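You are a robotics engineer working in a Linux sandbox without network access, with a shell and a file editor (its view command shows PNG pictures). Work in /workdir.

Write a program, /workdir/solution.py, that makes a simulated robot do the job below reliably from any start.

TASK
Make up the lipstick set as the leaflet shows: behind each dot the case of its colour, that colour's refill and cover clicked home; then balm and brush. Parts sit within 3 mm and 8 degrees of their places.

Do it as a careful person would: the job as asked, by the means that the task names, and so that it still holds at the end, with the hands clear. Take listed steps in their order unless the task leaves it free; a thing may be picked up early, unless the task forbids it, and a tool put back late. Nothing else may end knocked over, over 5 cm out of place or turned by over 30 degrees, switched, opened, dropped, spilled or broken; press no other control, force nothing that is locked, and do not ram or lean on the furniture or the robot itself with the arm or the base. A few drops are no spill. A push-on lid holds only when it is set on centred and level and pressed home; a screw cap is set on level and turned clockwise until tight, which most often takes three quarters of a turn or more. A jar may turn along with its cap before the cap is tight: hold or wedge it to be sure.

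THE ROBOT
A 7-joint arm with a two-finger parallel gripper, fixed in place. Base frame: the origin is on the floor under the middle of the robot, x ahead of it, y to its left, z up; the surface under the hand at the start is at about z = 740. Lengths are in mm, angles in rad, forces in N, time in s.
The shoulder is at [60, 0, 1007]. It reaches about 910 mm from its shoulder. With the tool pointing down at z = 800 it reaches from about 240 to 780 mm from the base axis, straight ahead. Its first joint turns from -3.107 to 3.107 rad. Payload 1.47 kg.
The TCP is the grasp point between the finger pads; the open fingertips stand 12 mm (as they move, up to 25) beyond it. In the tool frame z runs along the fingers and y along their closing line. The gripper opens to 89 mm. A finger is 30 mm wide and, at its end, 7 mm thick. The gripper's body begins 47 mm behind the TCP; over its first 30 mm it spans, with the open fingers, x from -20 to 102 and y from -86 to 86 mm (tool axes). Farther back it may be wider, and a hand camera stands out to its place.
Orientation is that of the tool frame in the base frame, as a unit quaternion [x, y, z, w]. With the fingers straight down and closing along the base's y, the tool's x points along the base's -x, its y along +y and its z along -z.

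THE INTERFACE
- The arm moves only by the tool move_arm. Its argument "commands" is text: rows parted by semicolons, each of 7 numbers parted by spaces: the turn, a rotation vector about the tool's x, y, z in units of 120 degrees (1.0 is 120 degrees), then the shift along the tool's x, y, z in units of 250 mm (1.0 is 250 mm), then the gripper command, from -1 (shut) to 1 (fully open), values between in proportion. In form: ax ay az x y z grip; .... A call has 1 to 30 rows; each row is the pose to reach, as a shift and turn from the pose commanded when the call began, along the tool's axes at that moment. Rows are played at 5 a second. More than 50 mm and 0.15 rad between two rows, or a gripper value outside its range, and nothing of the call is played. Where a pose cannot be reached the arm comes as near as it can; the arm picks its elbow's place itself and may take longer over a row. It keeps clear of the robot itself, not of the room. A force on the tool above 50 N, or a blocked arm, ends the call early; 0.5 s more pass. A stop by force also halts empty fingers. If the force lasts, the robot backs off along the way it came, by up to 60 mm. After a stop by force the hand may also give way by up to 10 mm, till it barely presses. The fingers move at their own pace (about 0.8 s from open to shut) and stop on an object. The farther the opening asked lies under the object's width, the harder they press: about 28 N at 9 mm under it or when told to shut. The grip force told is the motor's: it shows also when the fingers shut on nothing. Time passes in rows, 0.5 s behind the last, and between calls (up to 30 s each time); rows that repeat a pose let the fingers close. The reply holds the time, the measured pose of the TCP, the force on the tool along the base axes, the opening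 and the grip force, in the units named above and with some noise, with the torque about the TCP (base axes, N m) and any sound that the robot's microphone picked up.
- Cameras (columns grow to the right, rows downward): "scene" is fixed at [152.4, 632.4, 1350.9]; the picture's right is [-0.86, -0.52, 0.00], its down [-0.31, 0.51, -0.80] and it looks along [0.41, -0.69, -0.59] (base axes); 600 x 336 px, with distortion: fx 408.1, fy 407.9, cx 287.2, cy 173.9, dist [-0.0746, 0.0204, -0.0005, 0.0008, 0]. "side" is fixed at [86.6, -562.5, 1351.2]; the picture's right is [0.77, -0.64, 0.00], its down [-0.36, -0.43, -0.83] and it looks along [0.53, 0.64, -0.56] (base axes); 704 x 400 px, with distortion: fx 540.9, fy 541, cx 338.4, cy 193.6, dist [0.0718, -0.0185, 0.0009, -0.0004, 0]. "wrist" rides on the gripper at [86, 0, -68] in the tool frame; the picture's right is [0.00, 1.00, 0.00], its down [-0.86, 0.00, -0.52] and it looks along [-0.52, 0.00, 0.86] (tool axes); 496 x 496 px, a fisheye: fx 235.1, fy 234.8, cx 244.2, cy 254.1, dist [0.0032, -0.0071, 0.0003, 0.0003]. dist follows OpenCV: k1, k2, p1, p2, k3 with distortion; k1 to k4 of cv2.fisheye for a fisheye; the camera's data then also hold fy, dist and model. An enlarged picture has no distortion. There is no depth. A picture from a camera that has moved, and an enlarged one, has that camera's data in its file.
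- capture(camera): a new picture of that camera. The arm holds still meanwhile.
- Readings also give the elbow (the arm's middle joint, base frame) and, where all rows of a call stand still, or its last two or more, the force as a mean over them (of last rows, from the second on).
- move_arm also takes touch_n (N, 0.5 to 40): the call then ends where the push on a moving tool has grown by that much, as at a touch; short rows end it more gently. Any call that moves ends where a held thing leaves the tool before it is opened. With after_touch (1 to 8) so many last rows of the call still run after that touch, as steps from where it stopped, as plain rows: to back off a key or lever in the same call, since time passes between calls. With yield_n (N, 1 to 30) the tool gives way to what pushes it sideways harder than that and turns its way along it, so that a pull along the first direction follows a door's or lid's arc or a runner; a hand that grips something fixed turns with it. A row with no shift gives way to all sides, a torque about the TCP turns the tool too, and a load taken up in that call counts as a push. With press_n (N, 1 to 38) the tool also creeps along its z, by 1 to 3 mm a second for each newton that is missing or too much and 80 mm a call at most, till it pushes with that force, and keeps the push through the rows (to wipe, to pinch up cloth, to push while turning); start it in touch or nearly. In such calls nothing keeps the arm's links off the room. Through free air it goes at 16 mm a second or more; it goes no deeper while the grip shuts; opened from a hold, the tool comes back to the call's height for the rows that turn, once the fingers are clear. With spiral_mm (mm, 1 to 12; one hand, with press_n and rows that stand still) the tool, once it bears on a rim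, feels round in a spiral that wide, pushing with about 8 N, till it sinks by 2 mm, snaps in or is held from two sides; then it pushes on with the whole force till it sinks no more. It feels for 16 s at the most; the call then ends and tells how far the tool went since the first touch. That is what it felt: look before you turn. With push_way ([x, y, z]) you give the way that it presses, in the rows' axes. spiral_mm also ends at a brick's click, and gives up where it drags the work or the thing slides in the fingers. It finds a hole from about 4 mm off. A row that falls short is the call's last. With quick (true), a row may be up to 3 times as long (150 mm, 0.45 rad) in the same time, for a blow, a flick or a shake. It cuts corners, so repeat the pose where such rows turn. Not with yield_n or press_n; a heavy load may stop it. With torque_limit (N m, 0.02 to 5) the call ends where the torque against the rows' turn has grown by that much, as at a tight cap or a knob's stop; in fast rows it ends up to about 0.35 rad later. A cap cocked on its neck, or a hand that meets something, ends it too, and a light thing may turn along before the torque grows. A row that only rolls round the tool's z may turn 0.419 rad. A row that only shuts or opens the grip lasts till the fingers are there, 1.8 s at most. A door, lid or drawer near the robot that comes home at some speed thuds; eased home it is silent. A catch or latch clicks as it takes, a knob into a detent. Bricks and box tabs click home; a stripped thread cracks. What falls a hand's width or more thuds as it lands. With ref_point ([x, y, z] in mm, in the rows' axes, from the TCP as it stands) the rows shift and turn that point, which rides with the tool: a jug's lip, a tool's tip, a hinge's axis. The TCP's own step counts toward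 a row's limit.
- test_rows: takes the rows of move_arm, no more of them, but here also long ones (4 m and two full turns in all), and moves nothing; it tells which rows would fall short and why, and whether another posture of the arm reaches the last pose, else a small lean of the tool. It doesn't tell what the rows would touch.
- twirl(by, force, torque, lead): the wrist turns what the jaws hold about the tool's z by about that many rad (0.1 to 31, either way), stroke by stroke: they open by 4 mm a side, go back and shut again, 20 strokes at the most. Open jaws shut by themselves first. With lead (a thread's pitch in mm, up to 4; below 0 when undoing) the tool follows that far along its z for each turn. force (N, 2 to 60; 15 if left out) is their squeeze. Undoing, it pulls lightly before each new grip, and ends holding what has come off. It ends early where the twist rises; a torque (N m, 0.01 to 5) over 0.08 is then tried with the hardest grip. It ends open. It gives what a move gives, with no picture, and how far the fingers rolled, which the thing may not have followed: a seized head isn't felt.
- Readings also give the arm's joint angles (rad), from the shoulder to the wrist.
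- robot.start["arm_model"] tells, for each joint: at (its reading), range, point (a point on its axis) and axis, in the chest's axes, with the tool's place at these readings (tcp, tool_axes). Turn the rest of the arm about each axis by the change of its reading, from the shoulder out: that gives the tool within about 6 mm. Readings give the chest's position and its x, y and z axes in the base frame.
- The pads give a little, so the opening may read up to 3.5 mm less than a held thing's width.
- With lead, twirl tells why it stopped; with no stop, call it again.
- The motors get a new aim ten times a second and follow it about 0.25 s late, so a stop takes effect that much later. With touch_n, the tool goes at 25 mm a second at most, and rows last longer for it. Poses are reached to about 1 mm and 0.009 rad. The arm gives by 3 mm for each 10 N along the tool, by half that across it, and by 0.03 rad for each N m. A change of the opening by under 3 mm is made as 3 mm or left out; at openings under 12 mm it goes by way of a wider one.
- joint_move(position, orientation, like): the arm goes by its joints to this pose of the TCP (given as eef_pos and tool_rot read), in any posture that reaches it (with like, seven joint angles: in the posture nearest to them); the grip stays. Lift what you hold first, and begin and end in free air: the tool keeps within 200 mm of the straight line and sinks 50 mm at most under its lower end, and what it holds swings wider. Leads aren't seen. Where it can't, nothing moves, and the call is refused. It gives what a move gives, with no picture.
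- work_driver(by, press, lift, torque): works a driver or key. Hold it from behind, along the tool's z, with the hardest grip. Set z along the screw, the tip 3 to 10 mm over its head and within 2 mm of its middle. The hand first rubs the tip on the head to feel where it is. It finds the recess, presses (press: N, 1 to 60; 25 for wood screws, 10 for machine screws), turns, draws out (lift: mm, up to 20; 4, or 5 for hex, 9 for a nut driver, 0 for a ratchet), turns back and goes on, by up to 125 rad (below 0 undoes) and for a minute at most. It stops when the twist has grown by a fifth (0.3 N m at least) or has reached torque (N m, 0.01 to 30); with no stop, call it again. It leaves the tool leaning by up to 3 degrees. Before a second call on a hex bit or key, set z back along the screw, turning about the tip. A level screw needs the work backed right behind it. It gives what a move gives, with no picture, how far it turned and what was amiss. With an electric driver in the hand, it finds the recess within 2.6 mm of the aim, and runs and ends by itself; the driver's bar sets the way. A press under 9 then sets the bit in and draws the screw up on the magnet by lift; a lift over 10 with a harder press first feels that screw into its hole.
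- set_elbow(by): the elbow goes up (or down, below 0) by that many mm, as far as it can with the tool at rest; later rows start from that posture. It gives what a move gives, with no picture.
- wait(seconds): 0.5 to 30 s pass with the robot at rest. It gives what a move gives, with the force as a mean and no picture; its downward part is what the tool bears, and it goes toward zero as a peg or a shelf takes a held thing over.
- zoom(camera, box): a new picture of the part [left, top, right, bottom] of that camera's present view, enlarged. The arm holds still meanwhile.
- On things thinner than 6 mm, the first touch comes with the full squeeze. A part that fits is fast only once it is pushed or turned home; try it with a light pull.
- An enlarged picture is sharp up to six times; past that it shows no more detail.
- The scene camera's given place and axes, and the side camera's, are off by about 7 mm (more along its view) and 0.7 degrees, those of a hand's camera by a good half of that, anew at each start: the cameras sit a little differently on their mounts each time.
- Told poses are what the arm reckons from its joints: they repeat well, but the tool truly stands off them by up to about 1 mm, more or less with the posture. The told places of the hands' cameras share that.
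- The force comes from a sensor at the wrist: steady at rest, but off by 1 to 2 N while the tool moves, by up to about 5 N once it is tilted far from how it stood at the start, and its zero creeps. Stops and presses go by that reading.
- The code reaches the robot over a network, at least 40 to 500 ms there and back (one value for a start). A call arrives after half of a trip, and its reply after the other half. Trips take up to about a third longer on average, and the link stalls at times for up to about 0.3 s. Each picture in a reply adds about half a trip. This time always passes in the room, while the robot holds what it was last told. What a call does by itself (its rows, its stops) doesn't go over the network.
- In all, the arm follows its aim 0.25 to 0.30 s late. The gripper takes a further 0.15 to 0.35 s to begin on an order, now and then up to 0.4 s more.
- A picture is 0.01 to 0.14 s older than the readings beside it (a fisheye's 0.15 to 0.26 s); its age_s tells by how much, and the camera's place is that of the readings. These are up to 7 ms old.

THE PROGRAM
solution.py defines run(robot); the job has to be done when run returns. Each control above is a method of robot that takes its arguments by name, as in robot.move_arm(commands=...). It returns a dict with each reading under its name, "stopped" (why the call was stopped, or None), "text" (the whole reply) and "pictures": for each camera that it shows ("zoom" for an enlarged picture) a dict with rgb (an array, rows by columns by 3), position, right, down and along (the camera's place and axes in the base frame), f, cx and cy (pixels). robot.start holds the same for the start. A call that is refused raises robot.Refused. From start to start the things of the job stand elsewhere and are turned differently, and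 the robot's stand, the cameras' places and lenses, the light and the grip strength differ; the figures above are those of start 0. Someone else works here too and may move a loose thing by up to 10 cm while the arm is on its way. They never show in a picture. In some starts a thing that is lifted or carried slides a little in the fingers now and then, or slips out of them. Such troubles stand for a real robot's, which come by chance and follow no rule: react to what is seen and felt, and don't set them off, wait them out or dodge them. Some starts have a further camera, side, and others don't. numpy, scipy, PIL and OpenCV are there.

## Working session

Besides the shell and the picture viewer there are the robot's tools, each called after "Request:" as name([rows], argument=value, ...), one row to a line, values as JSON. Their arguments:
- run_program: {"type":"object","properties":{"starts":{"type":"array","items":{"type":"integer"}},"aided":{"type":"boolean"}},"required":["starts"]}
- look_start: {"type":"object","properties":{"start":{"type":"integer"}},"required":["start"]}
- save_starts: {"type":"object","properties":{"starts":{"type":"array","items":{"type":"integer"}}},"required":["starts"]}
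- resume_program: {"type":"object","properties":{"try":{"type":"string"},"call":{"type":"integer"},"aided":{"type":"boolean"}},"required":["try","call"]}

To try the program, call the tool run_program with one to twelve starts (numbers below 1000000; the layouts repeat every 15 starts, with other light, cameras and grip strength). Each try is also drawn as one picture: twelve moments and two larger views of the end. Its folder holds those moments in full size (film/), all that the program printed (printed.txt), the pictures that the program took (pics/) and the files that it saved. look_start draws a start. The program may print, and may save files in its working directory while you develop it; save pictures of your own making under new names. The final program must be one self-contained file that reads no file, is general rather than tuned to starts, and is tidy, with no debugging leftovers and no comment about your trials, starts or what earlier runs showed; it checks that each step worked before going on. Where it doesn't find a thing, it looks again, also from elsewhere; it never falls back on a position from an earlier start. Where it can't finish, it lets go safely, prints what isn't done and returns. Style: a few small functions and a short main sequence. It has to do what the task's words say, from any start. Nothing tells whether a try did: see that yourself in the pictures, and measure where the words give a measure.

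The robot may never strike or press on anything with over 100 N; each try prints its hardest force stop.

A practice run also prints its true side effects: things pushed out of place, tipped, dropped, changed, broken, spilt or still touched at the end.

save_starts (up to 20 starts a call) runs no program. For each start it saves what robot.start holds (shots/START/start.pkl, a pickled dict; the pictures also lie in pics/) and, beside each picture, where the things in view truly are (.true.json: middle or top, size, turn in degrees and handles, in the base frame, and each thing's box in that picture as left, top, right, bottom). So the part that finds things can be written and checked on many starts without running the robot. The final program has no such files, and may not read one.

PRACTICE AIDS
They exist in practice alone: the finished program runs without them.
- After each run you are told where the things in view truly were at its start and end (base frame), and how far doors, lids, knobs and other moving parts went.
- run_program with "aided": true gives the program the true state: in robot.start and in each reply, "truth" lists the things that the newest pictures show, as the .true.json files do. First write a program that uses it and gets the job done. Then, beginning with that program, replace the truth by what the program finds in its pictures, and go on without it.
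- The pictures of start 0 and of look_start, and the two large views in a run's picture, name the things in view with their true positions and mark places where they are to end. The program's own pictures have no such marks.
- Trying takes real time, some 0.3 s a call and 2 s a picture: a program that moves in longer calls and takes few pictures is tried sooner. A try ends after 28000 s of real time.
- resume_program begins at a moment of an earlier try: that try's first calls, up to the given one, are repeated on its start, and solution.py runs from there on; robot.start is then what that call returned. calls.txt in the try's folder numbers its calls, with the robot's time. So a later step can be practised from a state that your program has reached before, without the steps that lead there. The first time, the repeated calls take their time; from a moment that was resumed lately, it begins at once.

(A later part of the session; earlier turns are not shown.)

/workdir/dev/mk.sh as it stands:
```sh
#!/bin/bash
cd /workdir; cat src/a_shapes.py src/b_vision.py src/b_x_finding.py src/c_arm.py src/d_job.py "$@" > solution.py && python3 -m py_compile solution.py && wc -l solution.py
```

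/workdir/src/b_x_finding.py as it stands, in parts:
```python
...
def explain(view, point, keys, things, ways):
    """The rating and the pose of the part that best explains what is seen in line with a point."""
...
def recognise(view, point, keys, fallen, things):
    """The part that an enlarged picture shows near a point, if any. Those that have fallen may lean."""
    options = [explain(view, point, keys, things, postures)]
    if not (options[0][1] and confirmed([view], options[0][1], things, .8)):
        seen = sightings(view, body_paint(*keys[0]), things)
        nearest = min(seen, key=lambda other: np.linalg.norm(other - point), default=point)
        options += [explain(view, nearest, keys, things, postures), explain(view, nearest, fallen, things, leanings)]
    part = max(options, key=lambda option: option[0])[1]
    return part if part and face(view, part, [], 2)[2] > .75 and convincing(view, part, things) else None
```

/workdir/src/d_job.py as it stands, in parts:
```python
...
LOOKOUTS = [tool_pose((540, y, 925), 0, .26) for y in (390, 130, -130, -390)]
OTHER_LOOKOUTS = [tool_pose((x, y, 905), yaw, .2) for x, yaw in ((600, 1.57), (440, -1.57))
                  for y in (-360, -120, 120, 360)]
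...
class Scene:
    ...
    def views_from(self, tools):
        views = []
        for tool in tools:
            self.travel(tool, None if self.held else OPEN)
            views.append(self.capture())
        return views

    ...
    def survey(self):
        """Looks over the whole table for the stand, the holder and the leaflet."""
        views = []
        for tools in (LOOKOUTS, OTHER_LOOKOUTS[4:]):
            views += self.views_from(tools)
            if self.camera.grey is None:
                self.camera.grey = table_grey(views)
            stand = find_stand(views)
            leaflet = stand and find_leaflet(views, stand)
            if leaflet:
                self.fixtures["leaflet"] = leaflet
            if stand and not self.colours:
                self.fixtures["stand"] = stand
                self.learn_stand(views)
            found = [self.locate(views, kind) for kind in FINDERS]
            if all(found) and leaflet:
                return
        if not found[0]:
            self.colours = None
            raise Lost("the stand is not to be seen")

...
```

```bash
cd /workdir && cat dev/log.py dev/show.sh; ls runs | tail -30; cat dev/stats.py
```

```text
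# ======== development logging ========
import pickle as _pk, time as _time, traceback as _tb
np.set_printoptions(precision=2, suppress=True, linewidth=200)
_out = open("out.txt", "w", buffering=1)
_S = {"truth": {}, "clock": 0, "n": 0, "views": [], "calls": 0, "scene": None}
_print = print
def log(*a): _print("%6.1f c%d" % (_S["clock"], _S["calls"]), *a, file=_out)
def print(*a): _print(*a); log("PRINT", *a)
def _tn(k): return {'balm':'lip balm pot','brush':'lip brush'}.get(k[0], f'{k[1]} lipstick {k[0]}')
def _err(p):
    t = _S["truth"].get(_tn(p.key))
    return "" if not t else "err %s tilt %s" % (p.middle - t["centre"], t["tilt"])
class _Robot:
    def __init__(s, r): s.r, s.start, s.Refused = r, r.start, r.Refused
    def __getattr__(s, name):
        def call(**kw):
            r = getattr(s.r, name)(**kw); _S["calls"] += 1; _S["clock"] = r.get("clock", _S["clock"])
            if _S["clock"] > 2200: raise RuntimeError("watchdog")
            t = r.get("truth")
            if t:
                for x in (t if isinstance(t, list) else t["things"]): _S["truth"][x["name"]] = x
            if name in ("move_arm", "joint_move"):
                o = {k: v for k, v in kw.items() if k in ("touch_n", "press_n", "spiral_mm")}
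                T = pose(r["eef_pos"], Rotation.from_quat(r["tool_rot"]).as_matrix())
                log("   mv", kw.get("commands", "").count(";") + 1, o, np.array(r["eef_pos"]), np.degrees(tool_angles(T)).round(1), "F", np.array(r["force"]), "g", r["finger_gap"], r["gripper_force"],
                    "q", np.round(r["joint angles"], 1), np.round(wrist(T)[2:], 1), (r["stopped"] or "")[:150], r.get("heard") or "")
            return r
        return call
def _wrap(owner, name, after=None):
    f = owner[name] if isinstance(owner, dict) else getattr(owner, name)
    def g(*a, **k):
        r = f(*a, **k)
        if after: after(r, *a)
        return r
    owner.__setitem__(name, g) if isinstance(owner, dict) else setattr(owner, name, g)
def _keep(v, sc, *a):
    pic = dict(v.picture); pic["rgb"] = cv2.imencode(".png", pic["rgb"])[1]
    _S["views"].append(dict(pic=pic, tool=v.tool, gap=v.gap, mount=sc.camera.mount, grey=sc.camera.grey, args=a, calls=_S["calls"],
        things=[(t.kind, t.T, t.colour) for t in sc.standing()], held=sc.held and (sc.held.kind, sc.held.T, sc.held.colour), truth=dict(_S["truth"])))
    _S["scene"] = sc; log("view", len(_S["views"]) - 1, "zoom" if a else "fisheye", *a[:1])
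_G = globals()
_wrap(Scene, "capture", _keep); _wrap(Scene, "zoom", _keep)
_wrap(Scene, "forget", lambda r, sc, k: log("forget", k))
_wrap(Scene, "locate", lambda r, sc, v, k: log("locate", k, r, sc.fixtures.get(k) and sc.fixtures[k].foot))
_wrap(Scene, "survey", lambda r, sc: log("survey", {k: (t.foot, np.degrees(bearing(t.T[:, 0])).round(1)) for k, t in sc.fixtures.items()}, sc.colours, (inverse(NOMINAL_MOUNT) @ sc.camera.mount)[:3, 3]))
_wrap(Scene, "measure_seat", lambda r, sc, v, k: log("mouth", r, "stand", sc.stand.foot, "foot", sc.carried.foot))
_wrap(_G, "convincing", lambda r, v, t, o: log("  seen", t.name, t.middle, t.axis, r, np.array(evidence(v, t, o)), _err(t)))
_wrap(_G, "plan", lambda r, p, s, t: log("== PLAN", p.name, p.middle, np.degrees(tool_angles(r[0])).round(), "-> seat" if r[1] is s else ("->", r[1].middle, r[1].axis), "cost %.1f" % cost(r[0], p, t)))
_mg = Scene.measure_grip
def _measure_grip(sc, v):
    a = sc.held; _mg(sc, v); b = sc.held
    log("grip", b.name, "foot", a.foot, "->", b.foot, "turn", np.degrees(np.cross(a.axis, b.axis)).round(1), np.array(evidence(v, sc.carried, sc.standing())), _err(sc.carried))
Scene.measure_grip = _measure_grip
def _init(self, *a):
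    Exception.__init__(self, *a); log("SETBACK", *a)
    _S[a[0]] = _S.get(a[0], 0) + 1
    if _S[a[0]] < 4: _print("c%d %s" % (_S["calls"], a[0][:60]))
Setback.__init__ = _init
_wrap(Arm, "press", lambda r, a, l: log("pressed", round(r, 1), a.heard))
_run = run
def run(robot):
    t0 = _time.process_time()
    try: _run(_Robot(robot))
    except Exception: _print(_tb.format_exc()[-900:]); log(_tb.format_exc())
    _pk.dump(_S["views"], open("views.pkl", "wb")); _print("clock %.0f cpu %.0f views %d" % (_S["clock"], _time.process_time() - t0, len(_S["views"])))
#!/bin/bash
# show.sh run from to : compact log
grep -v " view " $1/out.txt | awk -v a=$2 -v b=$3 '{c=substr($2,2)+0; if(c>=a&&c<=b) print}' | sed -E 's/ q \[[^]]*\] \[[^]]*\]//; s/the force on the tool changed by as much as was asked.*/TOUCH/; s/ +/ /g; s/\{\} //; s/'"'"'//g' | cut -c1-${4:-190}
012_start11
012_start12
012_start13
012_start14
012_start4
012_start5
012_start6
012_start7
012_start8
012_start9
013_start11
013_start14
013_start5
013_start8
014_start0
014_start1
014_start2
014_start3
015_start4
015_start6
015_start7
015_start9
016_start10
016_start12
016_start6
016_start7
017_start13
017_start15
017_start16
017_start18
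import re,sys,glob
for f in sorted(sum((glob.glob(f'/workdir/runs/{a}/out.txt') for a in sys.argv[1:]),[])):
    out=[];cur=None
    for l in open(f):
        m=re.search(r'== PLAN (.*?) \[.*?(seat|\(\'->)',l)
        if m: cur=[''.join(w[:2] for w in m[1].split()),'' if m[2]=='seat' else '~']; out.append(cur)
        elif cur is None: continue
        elif ' mouth ' in l: cur[1]+='.'
        elif 'spiral_mm' in l: cur[1]+='S' if 'stopped in' in l else 'X'
        elif ' pressed ' in l: cur[1]+='%.0f'%float(l.split()[3])+('' if 'snap' in l else '?')
        elif 'SETBACK' in l: cur[1]+='!'+l.split()[1]
    print(f.split('/')[-2],' '.join(a+b for a,b in out))
```

```bash
cd /workdir && python3 - <<'E'
p='src/d_job.py'; s=open(p).read()
s=s.replace('''        views = []
        for tools in (LOOKOUTS, OTHER_LOOKOUTS[4:]):''','''        views, colours = [], self.colours
        for tools in (LOOKOUTS, OTHER_LOOKOUTS[4:]):''')
s=s.replace('''            self.colours = None
            raise Lost''','''            self.colours = colours
            raise Lost''')
open(p,'w').write(s)
p='src/b_x_finding.py'; s=open(p).read()
s=s.replace('''        options += [explain(view, nearest, keys, things, postures), explain(view, nearest, fallen, things, leanings)]
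''','''        options.append(explain(view, nearest, keys, things, postures))
        options.append(explain(view, nearest, fallen, things, leanings))
''')
open(p,'w').write(s)
E
dev/mk.sh; awk 'length>120' solution.py | wc -l; python3 -m pyflakes solution.py 2>&1 | head; grep -n "open(\|pickle\|truth\|imwrite" solution.py; cp solution.py dev/final_v1.py
```

```text
1711 solution.py
0
python3.13: No module named pyflakes
```

Request:
run_program(starts=[100,101,102,103,104], aided=false)

```text
start 100: the program ran to its end; ended at 839 s after 474 calls; force stops 0; side effects: none; picture: runs/018_start100/film.png
truly, at the start (base frame, mm): lipstick stand middle [634.0, 73.0, 755.0], turned 130.0 degrees; red lipstick case middle [517.0, 284.0, 760.0], turned -99.0 degrees; pink lipstick case middle [491.0, 125.0, 760.0], turned -99.0 degrees; orange lipstick case middle [531.0, 327.0, 760.0], turned -93.0 degrees; purple lipstick case middle [591.0, 219.0, 760.0], turned 142.0 degrees; lip brush middle [648.0, -319.0, 795.0], turned -98.0 degrees; lip balm pot middle [452.0, 46.0, 758.0], turned -9.0 degrees; red lipstick refill middle [667.0, -170.0, 775.0], turned -98.0 degrees; red lipstick cover middle [642.0, 277.0, 750.0], turned -17.0 degrees; pink lipstick refill middle [654.0, -269.0, 775.0], turned -98.0 degrees; pink lipstick cover middle [578.0, 280.0, 762.0], turned -83.0 degrees; orange lipstick refill middle [674.0, -121.0, 775.0], turned -98.0 degrees; orange lipstick cover middle [719.0, 241.0, 762.0], turned -93.0 degrees; purple lipstick refill middle [661.0, -220.0, 775.0], turned -98.0 degrees; purple lipstick cover middle [650.0, 370.0, 750.0], turned 9.0 degrees; refill holder middle [661.0, -220.0, 752.0], turned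 -98.0 degrees
truly, at the end (base frame, mm): lipstick stand middle [634.0, 73.0, 755.0], turned 130.0 degrees; red lipstick case middle [692.0, 24.0, 772.0], turned -145.0 degrees; pink lipstick case middle [661.0, 63.0, 772.0], turned -129.0 degrees; orange lipstick case middle [629.0, 102.0, 772.0], turned -168.0 degrees; purple lipstick case middle [596.0, 139.0, 772.0], turned -159.0 degrees; lip brush middle [643.0, 16.0, 802.0], turned -38.0 degrees; lip balm pot middle [581.0, 93.0, 770.0], turned 36.0 degrees; red lipstick refill middle [692.0, 24.0, 803.0], turned -97.0 degrees; red lipstick cover middle [692.0, 24.0, 815.0], turned 46.0 degrees; pink lipstick refill middle [661.0, 63.0, 803.0], turned -172.0 degrees; pink lipstick cover middle [661.0, 63.0, 815.0], turned -127.0 degrees; orange lipstick refill middle [629.0, 102.0, 803.0], turned -53.0 degrees; orange lipstick cover middle [629.0, 102.0, 815.0], turned -138.0 degrees; purple lipstick refill middle [596.0, 139.0, 803.0], turned -23.0 degrees; purple lipstick cover middle [596.0, 139.0, 815.0], turned 76.0 degrees; refill holder middle [660.0, -219.0, 752.0], turned -98.0 degrees
The set is made up.

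start 101: the program ran to its end; ended at 776 s after 467 calls; force stops 0; side effects: none; picture: runs/018_start101/film.png
truly, at the start (base frame, mm): lipstick stand middle [434.0, 33.0, 755.0], turned 12.0 degrees; red lipstick case middle [534.0, 336.0, 760.0], turned -53.0 degrees; pink lipstick case middle [520.0, 205.0, 760.0], turned -91.0 degrees; orange lipstick case middle [420.0, 309.0, 760.0], turned -126.0 degrees; purple lipstick case middle [460.0, 153.0, 760.0], turned -76.0 degrees; lip brush middle [576.0, -325.0, 795.0], turned -82.0 degrees; lip balm pot middle [709.0, -375.0, 758.0], turned -176.0 degrees; red lipstick refill middle [555.0, -177.0, 775.0], turned -82.0 degrees; red lipstick cover middle [615.0, 277.0, 762.0], turned -106.0 degrees; pink lipstick refill middle [569.0, -276.0, 775.0], turned -82.0 degrees; pink lipstick cover middle [600.0, 322.0, 762.0], turned -86.0 degrees; orange lipstick refill middle [548.0, -127.0, 775.0], turned -82.0 degrees; orange lipstick cover middle [580.0, 135.0, 750.0], turned 110.0 degrees; purple lipstick refill middle [562.0, -226.0, 775.0], turned -82.0 degrees; purple lipstick cover middle [634.0, 381.0, 762.0], turned -103.0 degrees; refill holder middle [562.0, -226.0, 752.0], turned -82.0 degrees
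truly, at the end (base frame, mm): lipstick stand middle [434.0, 33.0, 755.0], turned 12.0 degrees; red lipstick case middle [363.0, 3.0, 772.0], turned -83.0 degrees; pink lipstick case middle [412.0, 15.0, 772.0], turned -121.0 degrees; orange lipstick case middle [461.0, 24.0, 772.0], turned -170.0 degrees; purple lipstick case middle [511.0, 34.0, 772.0], turned -90.0 degrees; lip brush middle [379.0, 53.0, 802.0], turned -127.0 degrees; lip balm pot middle [477.0, 70.0, 770.0], turned 139.0 degrees; red lipstick refill middle [363.0, 3.0, 803.0], turned -67.0 degrees; red lipstick cover middle [363.0, 3.0, 815.0], turned -136.0 degrees; pink lipstick refill middle [412.0, 15.0, 803.0], turned -33.0 degrees; pink lipstick cover middle [412.0, 15.0, 815.0], turned -162.0 degrees; orange lipstick refill middle [461.0, 24.0, 803.0], turned -36.0 degrees; orange lipstick cover middle [543.0, 103.0, 764.0], turned 104.0 degrees; purple lipstick refill middle [511.0, 34.0, 803.0], turned -36.0 degrees; purple lipstick cover middle [511.0, 34.0, 815.0], turned -133.0 degrees; refill holder middle [562.0, -226.0, 752.0], turned -82.0 degrees
Giving up for now: the orange cover is wedged in
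Giving up for now: the orange cover is wedged in
Giving up for now: the orange cover is wedged in
Giving up for now: the orange cover is wedged in
Not done: orange cover

start 102: the program ran to its end; ended at 627 s after 401 calls; force stops 0; side effects: none; picture: runs/018_start102/film.png
truly, at the start (base frame, mm): lipstick stand middle [496.0, 8.0, 755.0], turned -4.0 degrees; red lipstick case middle [470.0, 348.0, 760.0], turned -76.0 degrees; pink lipstick case middle [529.0, 161.0, 760.0], turned -115.0 degrees; orange lipstick case middle [456.0, 307.0, 760.0], turned -84.0 degrees; purple lipstick case middle [578.0, 209.0, 760.0], turned 113.0 degrees; lip brush middle [490.0, -289.0, 795.0], turned -124.0 degrees; lip balm pot middle [443.0, 113.0, 758.0], turned -32.0 degrees; red lipstick refill middle [574.0, -164.0, 775.0], turned -124.0 degrees; red lipstick cover middle [698.0, 171.0, 762.0], turned -59.0 degrees; pink lipstick refill middle [518.0, -247.0, 775.0], turned -124.0 degrees; pink lipstick cover middle [661.0, 271.0, 750.0], turned 65.0 degrees; orange lipstick refill middle [602.0, -123.0, 775.0], turned -124.0 degrees; orange lipstick cover middle [603.0, 118.0, 762.0], turned -97.0 degrees; purple lipstick refill middle [546.0, -206.0, 775.0], turned -124.0 degrees; purple lipstick cover middle [630.0, 325.0, 762.0], turned -51.0 degrees
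truly, at the end (base frame, mm): lipstick stand middle [496.0, 8.0, 755.0], turned -4.0 degrees; red lipstick case middle [421.0, -1.0, 772.0], turned -121.0 degrees; pink lipstick case middle [471.0, -5.0, 772.0], turned -130.0 degrees; orange lipstick case middle [521.0, -8.0, 772.0], turned -143.0 degrees; purple lipstick case middle [570.0, -12.0, 772.0], turned 98.0 degrees; lip brush middle [448.0, 41.0, 802.0], turned -23.0 degrees; lip balm pot middle [548.0, 32.0, 770.0], turned 13.0 degrees; red lipstick refill middle [421.0, -1.0, 803.0], turned -108.0 degrees; red lipstick cover middle [421.0, -1.0, 815.0], turned -89.0 degrees; pink lipstick refill middle [471.0, -5.0, 803.0], turned -139.0 degrees; pink lipstick cover middle [471.0, -5.0, 815.0], turned -105.0 degrees; orange lipstick refill middle [521.0, -8.0, 803.0], turned -140.0 degrees; orange lipstick cover middle [521.0, -8.0, 815.0], turned -112.0 degrees; purple lipstick refill middle [570.0, -12.0, 803.0], turned -139.0 degrees; purple lipstick cover middle [570.0, -12.0, 815.0], turned -80.0 degrees; refill holder middle [546.0, -206.0, 752.0], turned -124.0 degrees
The set is made up.

start 103: the program ran to its end; ended at 1153 s after 912 calls; force stops 0; side effects: none; picture: runs/018_start103/film.png
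truly, at the start (base frame, mm): lipstick stand middle [458.0, -10.0, 755.0], turned 173.0 degrees; red lipstick case middle [492.0, 174.0, 760.0], turned -79.0 degrees; pink lipstick case middle [566.0, 95.0, 760.0], turned -94.0 degrees; orange lipstick case middle [549.0, 352.0, 760.0], turned -94.0 degrees; purple lipstick case middle [411.0, 214.0, 760.0], turned -56.0 degrees; lip brush middle [667.0, -403.0, 795.0], turned -76.0 degrees; lip balm pot middle [416.0, -218.0, 758.0], turned 38.0 degrees; red lipstick refill middle [630.0, -258.0, 775.0], turned -76.0 degrees; red lipstick cover middle [618.0, 218.0, 762.0], turned -61.0 degrees; pink lipstick refill middle [666.0, -469.0, 748.0], turned -128.0 degrees; pink lipstick cover middle [494.0, 294.0, 762.0], turned -56.0 degrees; orange lipstick refill middle [618.0, -210.0, 775.0], turned -76.0 degrees; orange lipstick cover middle [636.0, 99.0, 762.0], turned -118.0 degrees; purple lipstick refill middle [643.0, -307.0, 775.0], turned -76.0 degrees; purple lipstick cover middle [663.0, 373.0, 750.0], turned 6.0 degrees; leaflet middle [833.0, 87.0, 873.0], turned -81.0 degrees
truly, at the end (base frame, mm): lipstick stand middle [457.0, -11.0, 755.0], turned 173.0 degrees; red lipstick case middle [534.0, -7.0, 772.0], turned -93.0 degrees; pink lipstick case middle [484.0, 0.0, 772.0], turned -108.0 degrees; orange lipstick case middle [434.0, 6.0, 772.0], turned -124.0 degrees; purple lipstick case middle [385.0, 13.0, 772.0], turned -86.0 degrees; lip brush middle [667.0, -403.0, 795.0], turned -76.0 degrees; lip balm pot middle [416.0, -218.0, 758.0], turned 38.0 degrees; red lipstick refill middle [534.0, -7.0, 803.0], turned -46.0 degrees; red lipstick cover middle [618.0, 218.0, 762.0], turned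 -61.0 degrees; pink lipstick refill middle [484.0, 0.0, 803.0], turned 75.0 degrees; pink lipstick cover middle [494.0, 294.0, 762.0], turned -56.0 degrees; orange lipstick refill middle [434.0, 6.0, 803.0], turned -46.0 degrees; orange lipstick cover middle [461.0, 0.0, 792.0], turned -134.0 degrees; purple lipstick refill middle [385.0, 13.0, 803.0], turned -31.0 degrees; purple lipstick cover middle [385.0, 13.0, 815.0], turned 75.0 degrees; leaflet middle [833.0, 87.0, 873.0], turned -81.0 degrees
ed: it found no way there; nothing moved
Giving up for now: joint_move was refused: it found no way there; nothing moved
Giving up for now: joint_move was refused: it found no way there; nothing moved
Giving up for now: joint_move was refused: it found no way there; nothing moved
Giving up for now: joint_move was refused: it found no way there; nothing moved
Giving up for now: joint_move was refused: it found no way there; nothing moved
Giving up for now: joint_move was refused: it found no way there; nothing moved
Giving up for now: joint_move was refused: it found no way there; nothing moved
Giving up for now: joint_move was refused: it found no way there; nothing moved
Giving up for now: joint_move was refused: it found no way there; nothing moved
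Giving up for now: joint_move was refused: it found no way there; nothing moved
Giving up for now: joint_move was refused: it found no way there; nothing moved
Giving up for now: joint_move was refused: it found no way there; nothing moved
Giving up for now: joint_move was refused: it found no way there; nothing moved
Giving up for now: joint_move was refused: it found no way there; nothing moved
Giving up for now: joint_move was refused: it found no way there; nothing moved
Giving up for now: joint_move was refused: it found no way there; nothing moved
Giving up for now: joint_move was refused: it found no way there; nothing moved
Giving up for now: joint_move was refused: it found no way there; nothing moved
Giving up for now: joint_move was refused: it found no way there; nothing moved
Giving up for now: joint_move was refused: it found no way there; nothing moved
Giving up for now: joint_move was refused: it found no way there; nothing moved
Giving up for now: joint_move was refused: it found no way there; nothing moved
Giving up for now: joint_move was refused: it found no way there; nothing moved
Giving up for now: joint_move was refused: it found no way there; nothing moved
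Giving up for now: joint_move was refused: it found no way there; nothing moved
Giving up for now: joint_move was refused: it found no way there; nothing moved
Giving up for now: joint_move was refused: it found no way there; nothing moved
Giving up for now: joint_move was refused: it found no way there; nothing moved
Giving up for now: joint_move was refused: it found no way there; nothing moved
Giving up for now: joint_move was refused: it found no way there; nothing moved
Not done: orange cover, pink cover, red cover, balm, brush

start 104: the program ran to its end; ended at 748 s after 474 calls; force stops 0; side effects: none; picture: runs/018_start104/film.png
truly, at the start (base frame, mm): lipstick stand middle [418.0, 59.0, 755.0], turned -114.0 degrees; red lipstick case middle [588.0, 158.0, 760.0], turned -11.0 degrees; pink lipstick case middle [536.0, -33.0, 760.0], turned -89.0 degrees; orange lipstick case middle [465.0, 221.0, 760.0], turned 89.0 degrees; purple lipstick case middle [576.0, 110.0, 760.0], turned 10.0 degrees; lip brush middle [650.0, -493.0, 795.0], turned -93.0 degrees; lip balm pot middle [512.0, -259.0, 758.0], turned 100.0 degrees; red lipstick refill middle [657.0, -343.0, 775.0], turned -93.0 degrees; red lipstick cover middle [570.0, 55.0, 750.0], turned 105.0 degrees; pink lipstick refill middle [652.0, -443.0, 775.0], turned -93.0 degrees; pink lipstick cover middle [708.0, 111.0, 762.0], turned -105.0 degrees; orange lipstick refill middle [623.0, -172.0, 748.0], turned -19.0 degrees; orange lipstick cover middle [706.0, -60.0, 762.0], turned -62.0 degrees; purple lipstick refill middle [655.0, -393.0, 775.0], turned -93.0 degrees; purple lipstick cover middle [644.0, 147.0, 762.0], turned -89.0 degrees; leaflet middle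 [855.0, 2.0, 873.0], turned -93.0 degrees
truly, at the end (base frame, mm): lipstick stand middle [418.0, 59.0, 755.0], turned -114.0 degrees; red lipstick case middle [436.0, 133.0, 772.0], turned 5.0 degrees; pink lipstick case middle [416.0, 88.0, 772.0], turned -58.0 degrees; orange lipstick case middle [395.0, 42.0, 772.0], turned 90.0 degrees; purple lipstick case middle [375.0, -3.0, 772.0], turned -50.0 degrees; lip brush middle [466.0, 92.0, 802.0], turned 57.0 degrees; lip balm pot middle [422.0, 1.0, 770.0], turned 100.0 degrees; red lipstick refill middle [436.0, 133.0, 803.0], turned -32.0 degrees; red lipstick cover middle [436.0, 133.0, 815.0], turned -121.0 degrees; pink lipstick refill middle [416.0, 88.0, 803.0], turned 0.0 degrees; pink lipstick cover middle [416.0, 88.0, 815.0], turned -74.0 degrees; orange lipstick refill middle [395.0, 42.0, 803.0], turned -88.0 degrees; orange lipstick cover middle [395.0, 42.0, 815.0], turned 13.0 degrees; purple lipstick refill middle [375.0, -3.0, 803.0], turned -33.0 degrees; purple lipstick cover middle [375.0, -3.0, 815.0], turned -89.0 degrees; leaflet middle [855.0, 2.0, 873.0], turned -93.0 degrees
The set is made up.
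```

View /workdir/runs/018_start101/film.png

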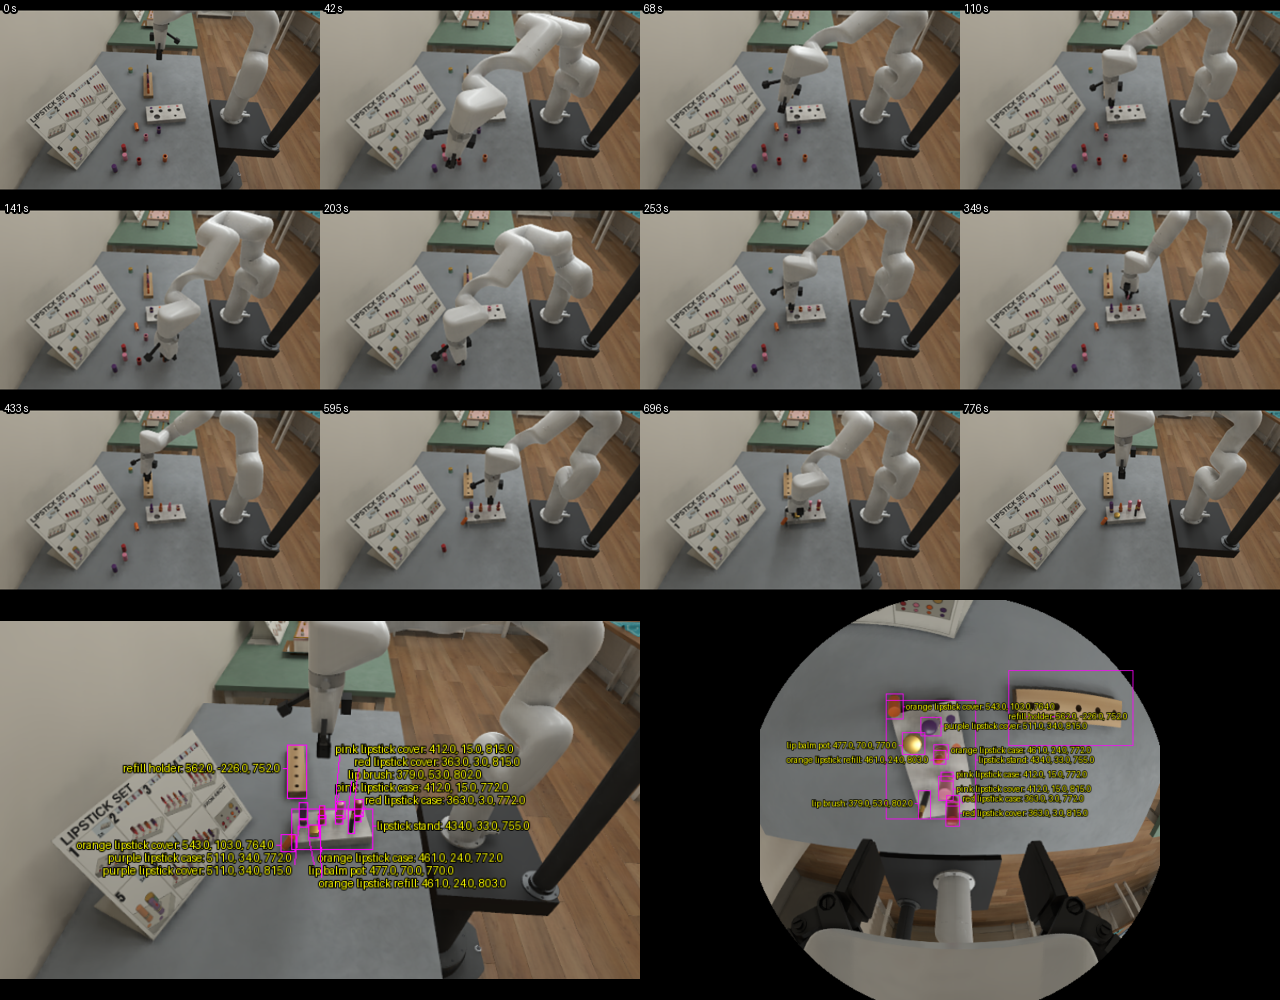

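View /workdir/runs/018_start103/film.png

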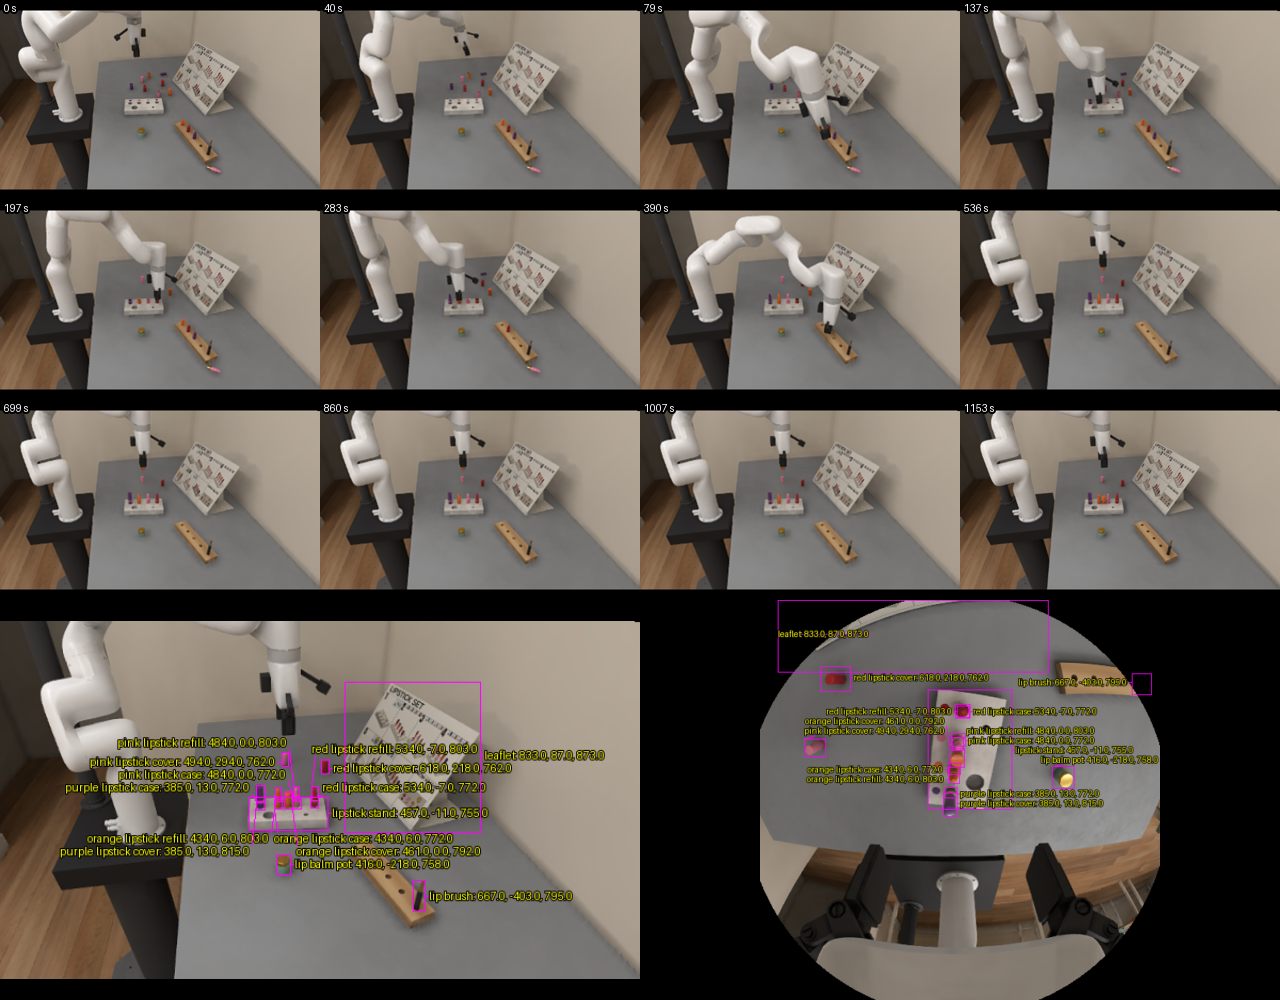

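```bash
cd /workdir && ls runs/018_start101 runs/018_start101/pics | head -20; head -c 1500 runs/018_start101/calls.txt; for s in 100 101 102 103 104; do echo == $s; grep -c . runs/018_start$s/calls.txt; grep -i "left the tool\|thud\|slid" runs/018_start$s/calls.txt | cut -c1-250; done
```

```text
runs/018_start101:
calls.txt
film
film.png
pics
printed.txt
solution.py

runs/018_start101/pics:
000_scene.json
000_scene.png
000_side.json
000_side.png
000_wrist.json
000_wrist.png
004_wrist.json
004_wrist.png
006_wrist.json
006_wrist.png
009_wrist.json
1 3.9 s joint_move
2 7.9 s move_arm
3 8.1 s capture
4 11.0 s move_arm
5 11.3 s capture
6 14.2 s move_arm
7 14.4 s capture
8 17.4 s move_arm
9 17.6 s capture
10 23.1 s move_arm
11 23.4 s capture
12 27.1 s move_arm
13 27.3 s capture
14 31.1 s move_arm
15 31.3 s capture
16 36.9 s move_arm
17 37.2 s capture
18 37.5 s zoom
19 40.0 s zoom
20 42.4 s zoom
21 44.7 s zoom
22 47.1 s zoom
23 49.7 s zoom
24 52.1 s zoom
25 55.0 s zoom
26 57.8 s zoom
27 62.3 s move_arm
28 62.5 s capture
29 63.0 s zoom
30 66.1 s zoom
31 67.9 s zoom
32 69.8 s zoom
33 71.8 s zoom
34 76.5 s move_arm
35 76.7 s capture
36 77.2 s zoom
37 80.6 s zoom
38 83.9 s zoom
39 87.4 s zoom
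40 88.5 s zoom
41 90.5 s zoom
42 92.4 s zoom
43 98.1 s move_arm
44 98.3 s capture
45 98.8 s zoom
46 100.4 s move_arm
47 102.8 s move_arm
48 104.3 s move_arm
49 106.1 s move_arm
50 107.6 s move_arm
51 109.8 s move_arm
52 110.1 s capture
53 110.6 s zoom
54 114.2 s move_arm
55 115.3 s move_arm
56 116.5 s move_arm
57 117.7 s move_arm
58 118.0 s zoom
59 120.9 s move_arm
60 122.1 s move_arm
61 123.2 s move_arm
62 126.5 s move_arm
63 128.2 s move_arm
64 129.4 s move_arm
65 129.7 s zoom
66 133.1 s move_arm
67 133.3 s capture
68 133.8 s zoom
69 135.2 s move_arm
70 137.6 s move_arm
71 139.2 s move_arm
72 141.0 s move_arm
73 142.5 s move_arm
74 145.5 s move_arm
75 145.8 s capture
76 146.3 s zoom
77 149.0 s move_arm
78 150.2 s move_arm
79 151.4 s move_arm
80 152.5 s move_arm
81 152.8 s zoom
82 154.5 s move_arm
83 155.7 s move_arm
84 159.0 s move_arm
8== 100
474
== 101
467
== 102
401
== 103
713
== 104
474
```

```bash
cd /workdir && dev/mk.sh dev/log.py && grep -n "refused" runs/018_start103/calls.txt | head -3; sed -n 300,325p runs/018_start103/calls.txt
```

```text
1778 solution.py
300 478.3 s move_arm
301 479.3 s move_arm
302 482.4 s move_arm
303 482.6 s capture
304 482.8 s zoom
305 484.1 s move_arm
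306 486.5 s move_arm
307 487.9 s move_arm
308 489.5 s move_arm
309 490.8 s move_arm
310 494.1 s move_arm
311 495.7 s move_arm
312 497.2 s move_arm
313 498.8 s move_arm
314 500.2 s move_arm
315 501.9 s move_arm
316 503.3 s move_arm
317 504.9 s move_arm
318 506.4 s move_arm
319 507.9 s move_arm
320 509.4 s move_arm
321 511.0 s move_arm
322 512.4 s move_arm
323 514.1 s move_arm
324 515.5 s move_arm
325 517.2 s move_arm
```

Request:
run_program(starts=[101,103], aided=true)

```text
start 101: the program ran to its end; ended at 712 s after 418 calls; force stops 0; side effects: none; picture: runs/019_start101/film.png
truly, at the start (base frame, mm): lipstick stand middle [434.0, 33.0, 755.0], turned 12.0 degrees; red lipstick case middle [534.0, 336.0, 760.0], turned -53.0 degrees; pink lipstick case middle [520.0, 205.0, 760.0], turned -91.0 degrees; orange lipstick case middle [420.0, 309.0, 760.0], turned -126.0 degrees; purple lipstick case middle [460.0, 153.0, 760.0], turned -76.0 degrees; lip brush middle [576.0, -325.0, 795.0], turned -82.0 degrees; lip balm pot middle [709.0, -375.0, 758.0], turned -176.0 degrees; red lipstick refill middle [555.0, -177.0, 775.0], turned -82.0 degrees; red lipstick cover middle [615.0, 277.0, 762.0], turned -106.0 degrees; pink lipstick refill middle [569.0, -276.0, 775.0], turned -82.0 degrees; pink lipstick cover middle [600.0, 322.0, 762.0], turned -86.0 degrees; orange lipstick refill middle [548.0, -127.0, 775.0], turned -82.0 degrees; orange lipstick cover middle [580.0, 135.0, 750.0], turned 110.0 degrees; purple lipstick refill middle [562.0, -226.0, 775.0], turned -82.0 degrees; purple lipstick cover middle [634.0, 381.0, 762.0], turned -103.0 degrees; refill holder middle [562.0, -226.0, 752.0], turned -82.0 degrees
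truly, at the end (base frame, mm): lipstick stand middle [433.0, 33.0, 755.0], turned 11.0 degrees; red lipstick case middle [363.0, 5.0, 772.0], turned -81.0 degrees; pink lipstick case middle [412.0, 14.0, 772.0], turned -121.0 degrees; orange lipstick case middle [461.0, 24.0, 772.0], turned -166.0 degrees; purple lipstick case middle [511.0, 34.0, 772.0], turned -91.0 degrees; lip brush middle [378.0, 53.0, 802.0], turned 38.0 degrees; lip balm pot middle [477.0, 71.0, 770.0], turned 139.0 degrees; red lipstick refill middle [363.0, 5.0, 803.0], turned -66.0 degrees; red lipstick cover middle [363.0, 5.0, 815.0], turned -135.0 degrees; pink lipstick refill middle [411.0, 14.0, 803.0], turned -7.0 degrees; pink lipstick cover middle [411.0, 14.0, 815.0], turned -164.0 degrees; orange lipstick refill middle [461.0, 24.0, 803.0], turned -36.0 degrees; orange lipstick cover middle [461.0, 24.0, 815.0], turned 106.0 degrees; purple lipstick refill middle [511.0, 34.0, 803.0], turned -36.0 degrees; purple lipstick cover middle [511.0, 34.0, 815.0], turned -133.0 degrees; refill holder middle [561.0, -226.0, 752.0], turned -82.0 degrees
c204 things have moved
The set is made up.
clock 712 cpu 89 views 123

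start 103: the program ran to its end; ended at 636 s after 407 calls; force stops 0; side effects: none; picture: runs/019_start103/film.png
truly, at the start (base frame, mm): lipstick stand middle [458.0, -10.0, 755.0], turned 173.0 degrees; red lipstick case middle [492.0, 174.0, 760.0], turned -79.0 degrees; pink lipstick case middle [566.0, 95.0, 760.0], turned -94.0 degrees; orange lipstick case middle [549.0, 352.0, 760.0], turned -94.0 degrees; purple lipstick case middle [411.0, 214.0, 760.0], turned -56.0 degrees; lip brush middle [667.0, -403.0, 795.0], turned -76.0 degrees; lip balm pot middle [416.0, -218.0, 758.0], turned 38.0 degrees; red lipstick refill middle [630.0, -258.0, 775.0], turned -76.0 degrees; red lipstick cover middle [618.0, 218.0, 762.0], turned -61.0 degrees; pink lipstick refill middle [666.0, -469.0, 748.0], turned -128.0 degrees; pink lipstick cover middle [494.0, 294.0, 762.0], turned -56.0 degrees; orange lipstick refill middle [618.0, -210.0, 775.0], turned -76.0 degrees; orange lipstick cover middle [636.0, 99.0, 762.0], turned -118.0 degrees; purple lipstick refill middle [643.0, -307.0, 775.0], turned -76.0 degrees; purple lipstick cover middle [663.0, 373.0, 750.0], turned 6.0 degrees; leaflet middle [833.0, 87.0, 873.0], turned -81.0 degrees
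truly, at the end (base frame, mm): lipstick stand middle [458.0, -10.0, 755.0], turned 173.0 degrees; red lipstick case middle [534.0, -6.0, 772.0], turned -94.0 degrees; pink lipstick case middle [485.0, 0.0, 772.0], turned -109.0 degrees; orange lipstick case middle [435.0, 7.0, 772.0], turned -124.0 degrees; purple lipstick case middle [385.0, 13.0, 772.0], turned -86.0 degrees; lip brush middle [504.0, -46.0, 802.0], turned -1.0 degrees; lip balm pot middle [405.0, -32.0, 770.0], turned -22.0 degrees; red lipstick refill middle [534.0, -6.0, 803.0], turned -46.0 degrees; red lipstick cover middle [534.0, -6.0, 815.0], turned -76.0 degrees; pink lipstick refill middle [485.0, 0.0, 803.0], turned 48.0 degrees; pink lipstick cover middle [485.0, 0.0, 815.0], turned -85.0 degrees; orange lipstick refill middle [435.0, 7.0, 803.0], turned -46.0 degrees; orange lipstick cover middle [435.0, 7.0, 815.0], turned -134.0 degrees; purple lipstick refill middle [385.0, 13.0, 803.0], turned -46.0 degrees; purple lipstick cover middle [385.0, 13.0, 815.0], turned 75.0 degrees; leaflet middle [833.0, 87.0, 873.0], turned -81.0 degrees
The set is made up.
clock 636 cpu 81 views 123
```

```bash
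cd /workdir && ls runs/018_start101/pics/*.png | xargs -n1 basename | tr '\n' ' '; echo; cat runs/018_start101/printed.txt; grep -n "wait\|joint_move" runs/018_start101/calls.txt;  grep -n "wait\|joint_move" runs/018_start103/calls.txt | head; ls runs/018_start103/pics/*.png | xargs -n1 basename | tail -20| tr '\n' ' '; cat runs/018_start103/pics/004_wrist.json; ls runs/018_start103/film; python3 dev/stats.py '019_*'
```

```text
000_scene.png 000_side.png 000_wrist.png 004_wrist.png 006_wrist.png 009_wrist.png 011_wrist.png 014_wrist.png 016_wrist.png 019_wrist.png 022_wrist.png 023_zoom.png 024_zoom.png 025_zoom.png 027_zoom.png 028_zoom.png 029_zoom.png 031_zoom.png 032_zoom.png 034_zoom.png 037_wrist.png 038_zoom.png 039_zoom.png 040_zoom.png 042_zoom.png 043_zoom.png 046_wrist.png 047_zoom.png 048_zoom.png 049_zoom.png 051_zoom.png 052_zoom.png 053_zoom.png 055_zoom.png 058_wrist.png 059_zoom.png 068_wrist.png 069_zoom.png 075_zoom.png 083_zoom.png 086_wrist.png 087_zoom.png 095_wrist.png 096_zoom.png 102_zoom.png 109_zoom.png 111_wrist.png 112_zoom.png 120_wrist.png 121_zoom.png 124_zoom.png 132_zoom.png 134_wrist.png 135_zoom.png 143_wrist.png 144_zoom.png 146_zoom.png 152_zoom.png 154_wrist.png 155_zoom.png 163_wrist.png 164_zoom.png 167_zoom.png 182_wrist.png 183_zoom.png 191_wrist.png 192_zoom.png 197_zoom.png 211_wrist.png 212_zoom.png 222_wrist.png 223_zoom.png 225_wrist.png 226_zoom.png 234_wrist.png 235_zoom.png 243_wrist.png 244_zoom.png 252_wrist.png 253_zoom.png 260_wrist.png 261_zoom.png 269_wrist.png 270_zoom.png 275_zoom.png 287_wrist.png 288_zoom.png 296_wrist.png 297_zoom.png 302_zoom.png 317_wrist.png 318_zoom.png 325_wrist.png 326_zoom.png 329_zoom.png 343_wrist.png 344_zoom.png 352_wrist.png 353_zoom.png 361_wrist.png 362_zoom.png 371_wrist.png 372_zoom.png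 374_wrist.png 376_wrist.png 378_wrist.png 381_wrist.png 382_zoom.png 389_wrist.png 390_zoom.png 393_zoom.png 401_zoom.png 415_wrist.png 416_zoom.png 424_wrist.png 425_zoom.png 427_zoom.png 439_wrist.png 441_wrist.png 443_wrist.png 446_wrist.png 448_wrist.png 449_zoom.png 456_wrist.png 457_zoom.png 461_zoom.png 470_zoom.png 472_wrist.png 473_zoom.png 480_wrist.png 481_zoom.png 483_zoom.png 492_zoom.png 494_wrist.png 496_wrist.png 498_wrist.png 500_wrist.png 502_wrist.png 504_wrist.png 506_wrist.png 508_wrist.png 510_wrist.png 512_wrist.png 514_wrist.png 517_wrist.png 
Giving up for now: the orange cover is wedged in
Giving up for now: the orange cover is wedged in
Giving up for now: the orange cover is wedged in
Giving up for now: the orange cover is wedged in
Not done: orange cover
1:1 3.9 s joint_move
186:186 319.5 s wait
325:325 551.6 s wait
1:1 3.4 s joint_move
254_zoom.png 261_wrist.png 262_zoom.png 264_zoom.png 276_wrist.png 277_zoom.png 285_wrist.png 286_zoom.png 288_zoom.png 301_wrist.png 302_zoom.png 311_wrist.png 312_zoom.png 319_wrist.png 320_zoom.png 328_wrist.png 329_zoom.png 334_zoom.png 345_wrist.png 346_zoom.png {"position": [605.2, 391.6, 1014.7], "right": [0.0002, -1.0, -0.0006], "down": [-0.9623, -0.0003, 0.2722], "along": [-0.2722, 0.0006, -0.9623], "f": 235.1, "cx": 244.2, "cy": 254.1, "fy": 234.8, "dist": [0.0032, -0.0071, 0.0003, 0.0003], "model": "fisheye", "age_s": 0.187}00_0s.png
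01_40s.png
02_79s.png
03_137s.png
04_197s.png
05_283s.png
06_390s.png
07_536s.png
08_699s.png
09_860s.png
10_1007s.png
11_1153s.png
019_start101 puca..S orca.. pica..S reca..S pure.18 orre.14 pire!c204 pire.17 rere.17 puco.14 orco~ orco.16 pico.16 reco.18 ba. br.
019_start103 puca. orca. pica. reca. pure.16 orre.15 pire~ pire~ pire.13 rere.17 puco~ puco.12 orco.13 pico.14 reco.16 ba. br.
```

```bash
cd /workdir && python3 - <<'E'
from PIL import Image, ImageDraw
def sheet(run,names,out,cols=4,s=330):
    im=Image.new('RGB',(cols*s,((len(names)+cols-1)//cols)*s))
    for i,n in enumerate(names):
        a=Image.open(f'runs/{run}/pics/{n}.png').convert('RGB').resize((s,s)); ImageDraw.Draw(a).text((4,4),n,fill='yellow'); im.paste(a,((i%cols)*s,(i//cols)*s))
    im.save(out)
sheet('018_start101',['352_wrist','353_zoom','361_wrist','362_zoom','371_wrist','372_zoom','374_wrist','376_wrist','378_wrist','381_wrist','514_wrist','517_wrist'],'v/a.png')
E
sed -n 300,336p runs/018_start101/calls.txt | tr '\n' ';'
```

```text
300 505.3 s move_arm;301 505.5 s capture;302 506.0 s zoom;303 507.4 s move_arm;304 510.8 s move_arm;305 512.6 s move_arm;306 514.6 s move_arm;307 516.0 s move_arm;308 520.0 s move_arm;309 520.3 s capture;310 520.7 s zoom;311 525.0 s move_arm;312 527.3 s move_arm;313 528.5 s move_arm;314 530.3 s move_arm;315 531.7 s move_arm;316 535.9 s move_arm;317 536.1 s capture;318 536.5 s zoom;319 538.0 s move_arm;320 540.6 s move_arm;321 542.3 s move_arm;322 544.3 s move_arm;323 545.8 s move_arm;324 547.8 s move_arm;325 551.6 s wait;326 553.4 s move_arm;327 553.6 s capture;328 554.0 s zoom;329 559.1 s move_arm;330 559.4 s capture;331 561.5 s move_arm;332 561.8 s capture;333 564.0 s move_arm;334 564.3 s capture;335 569.0 s move_arm;336 569.3 s capture;
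```

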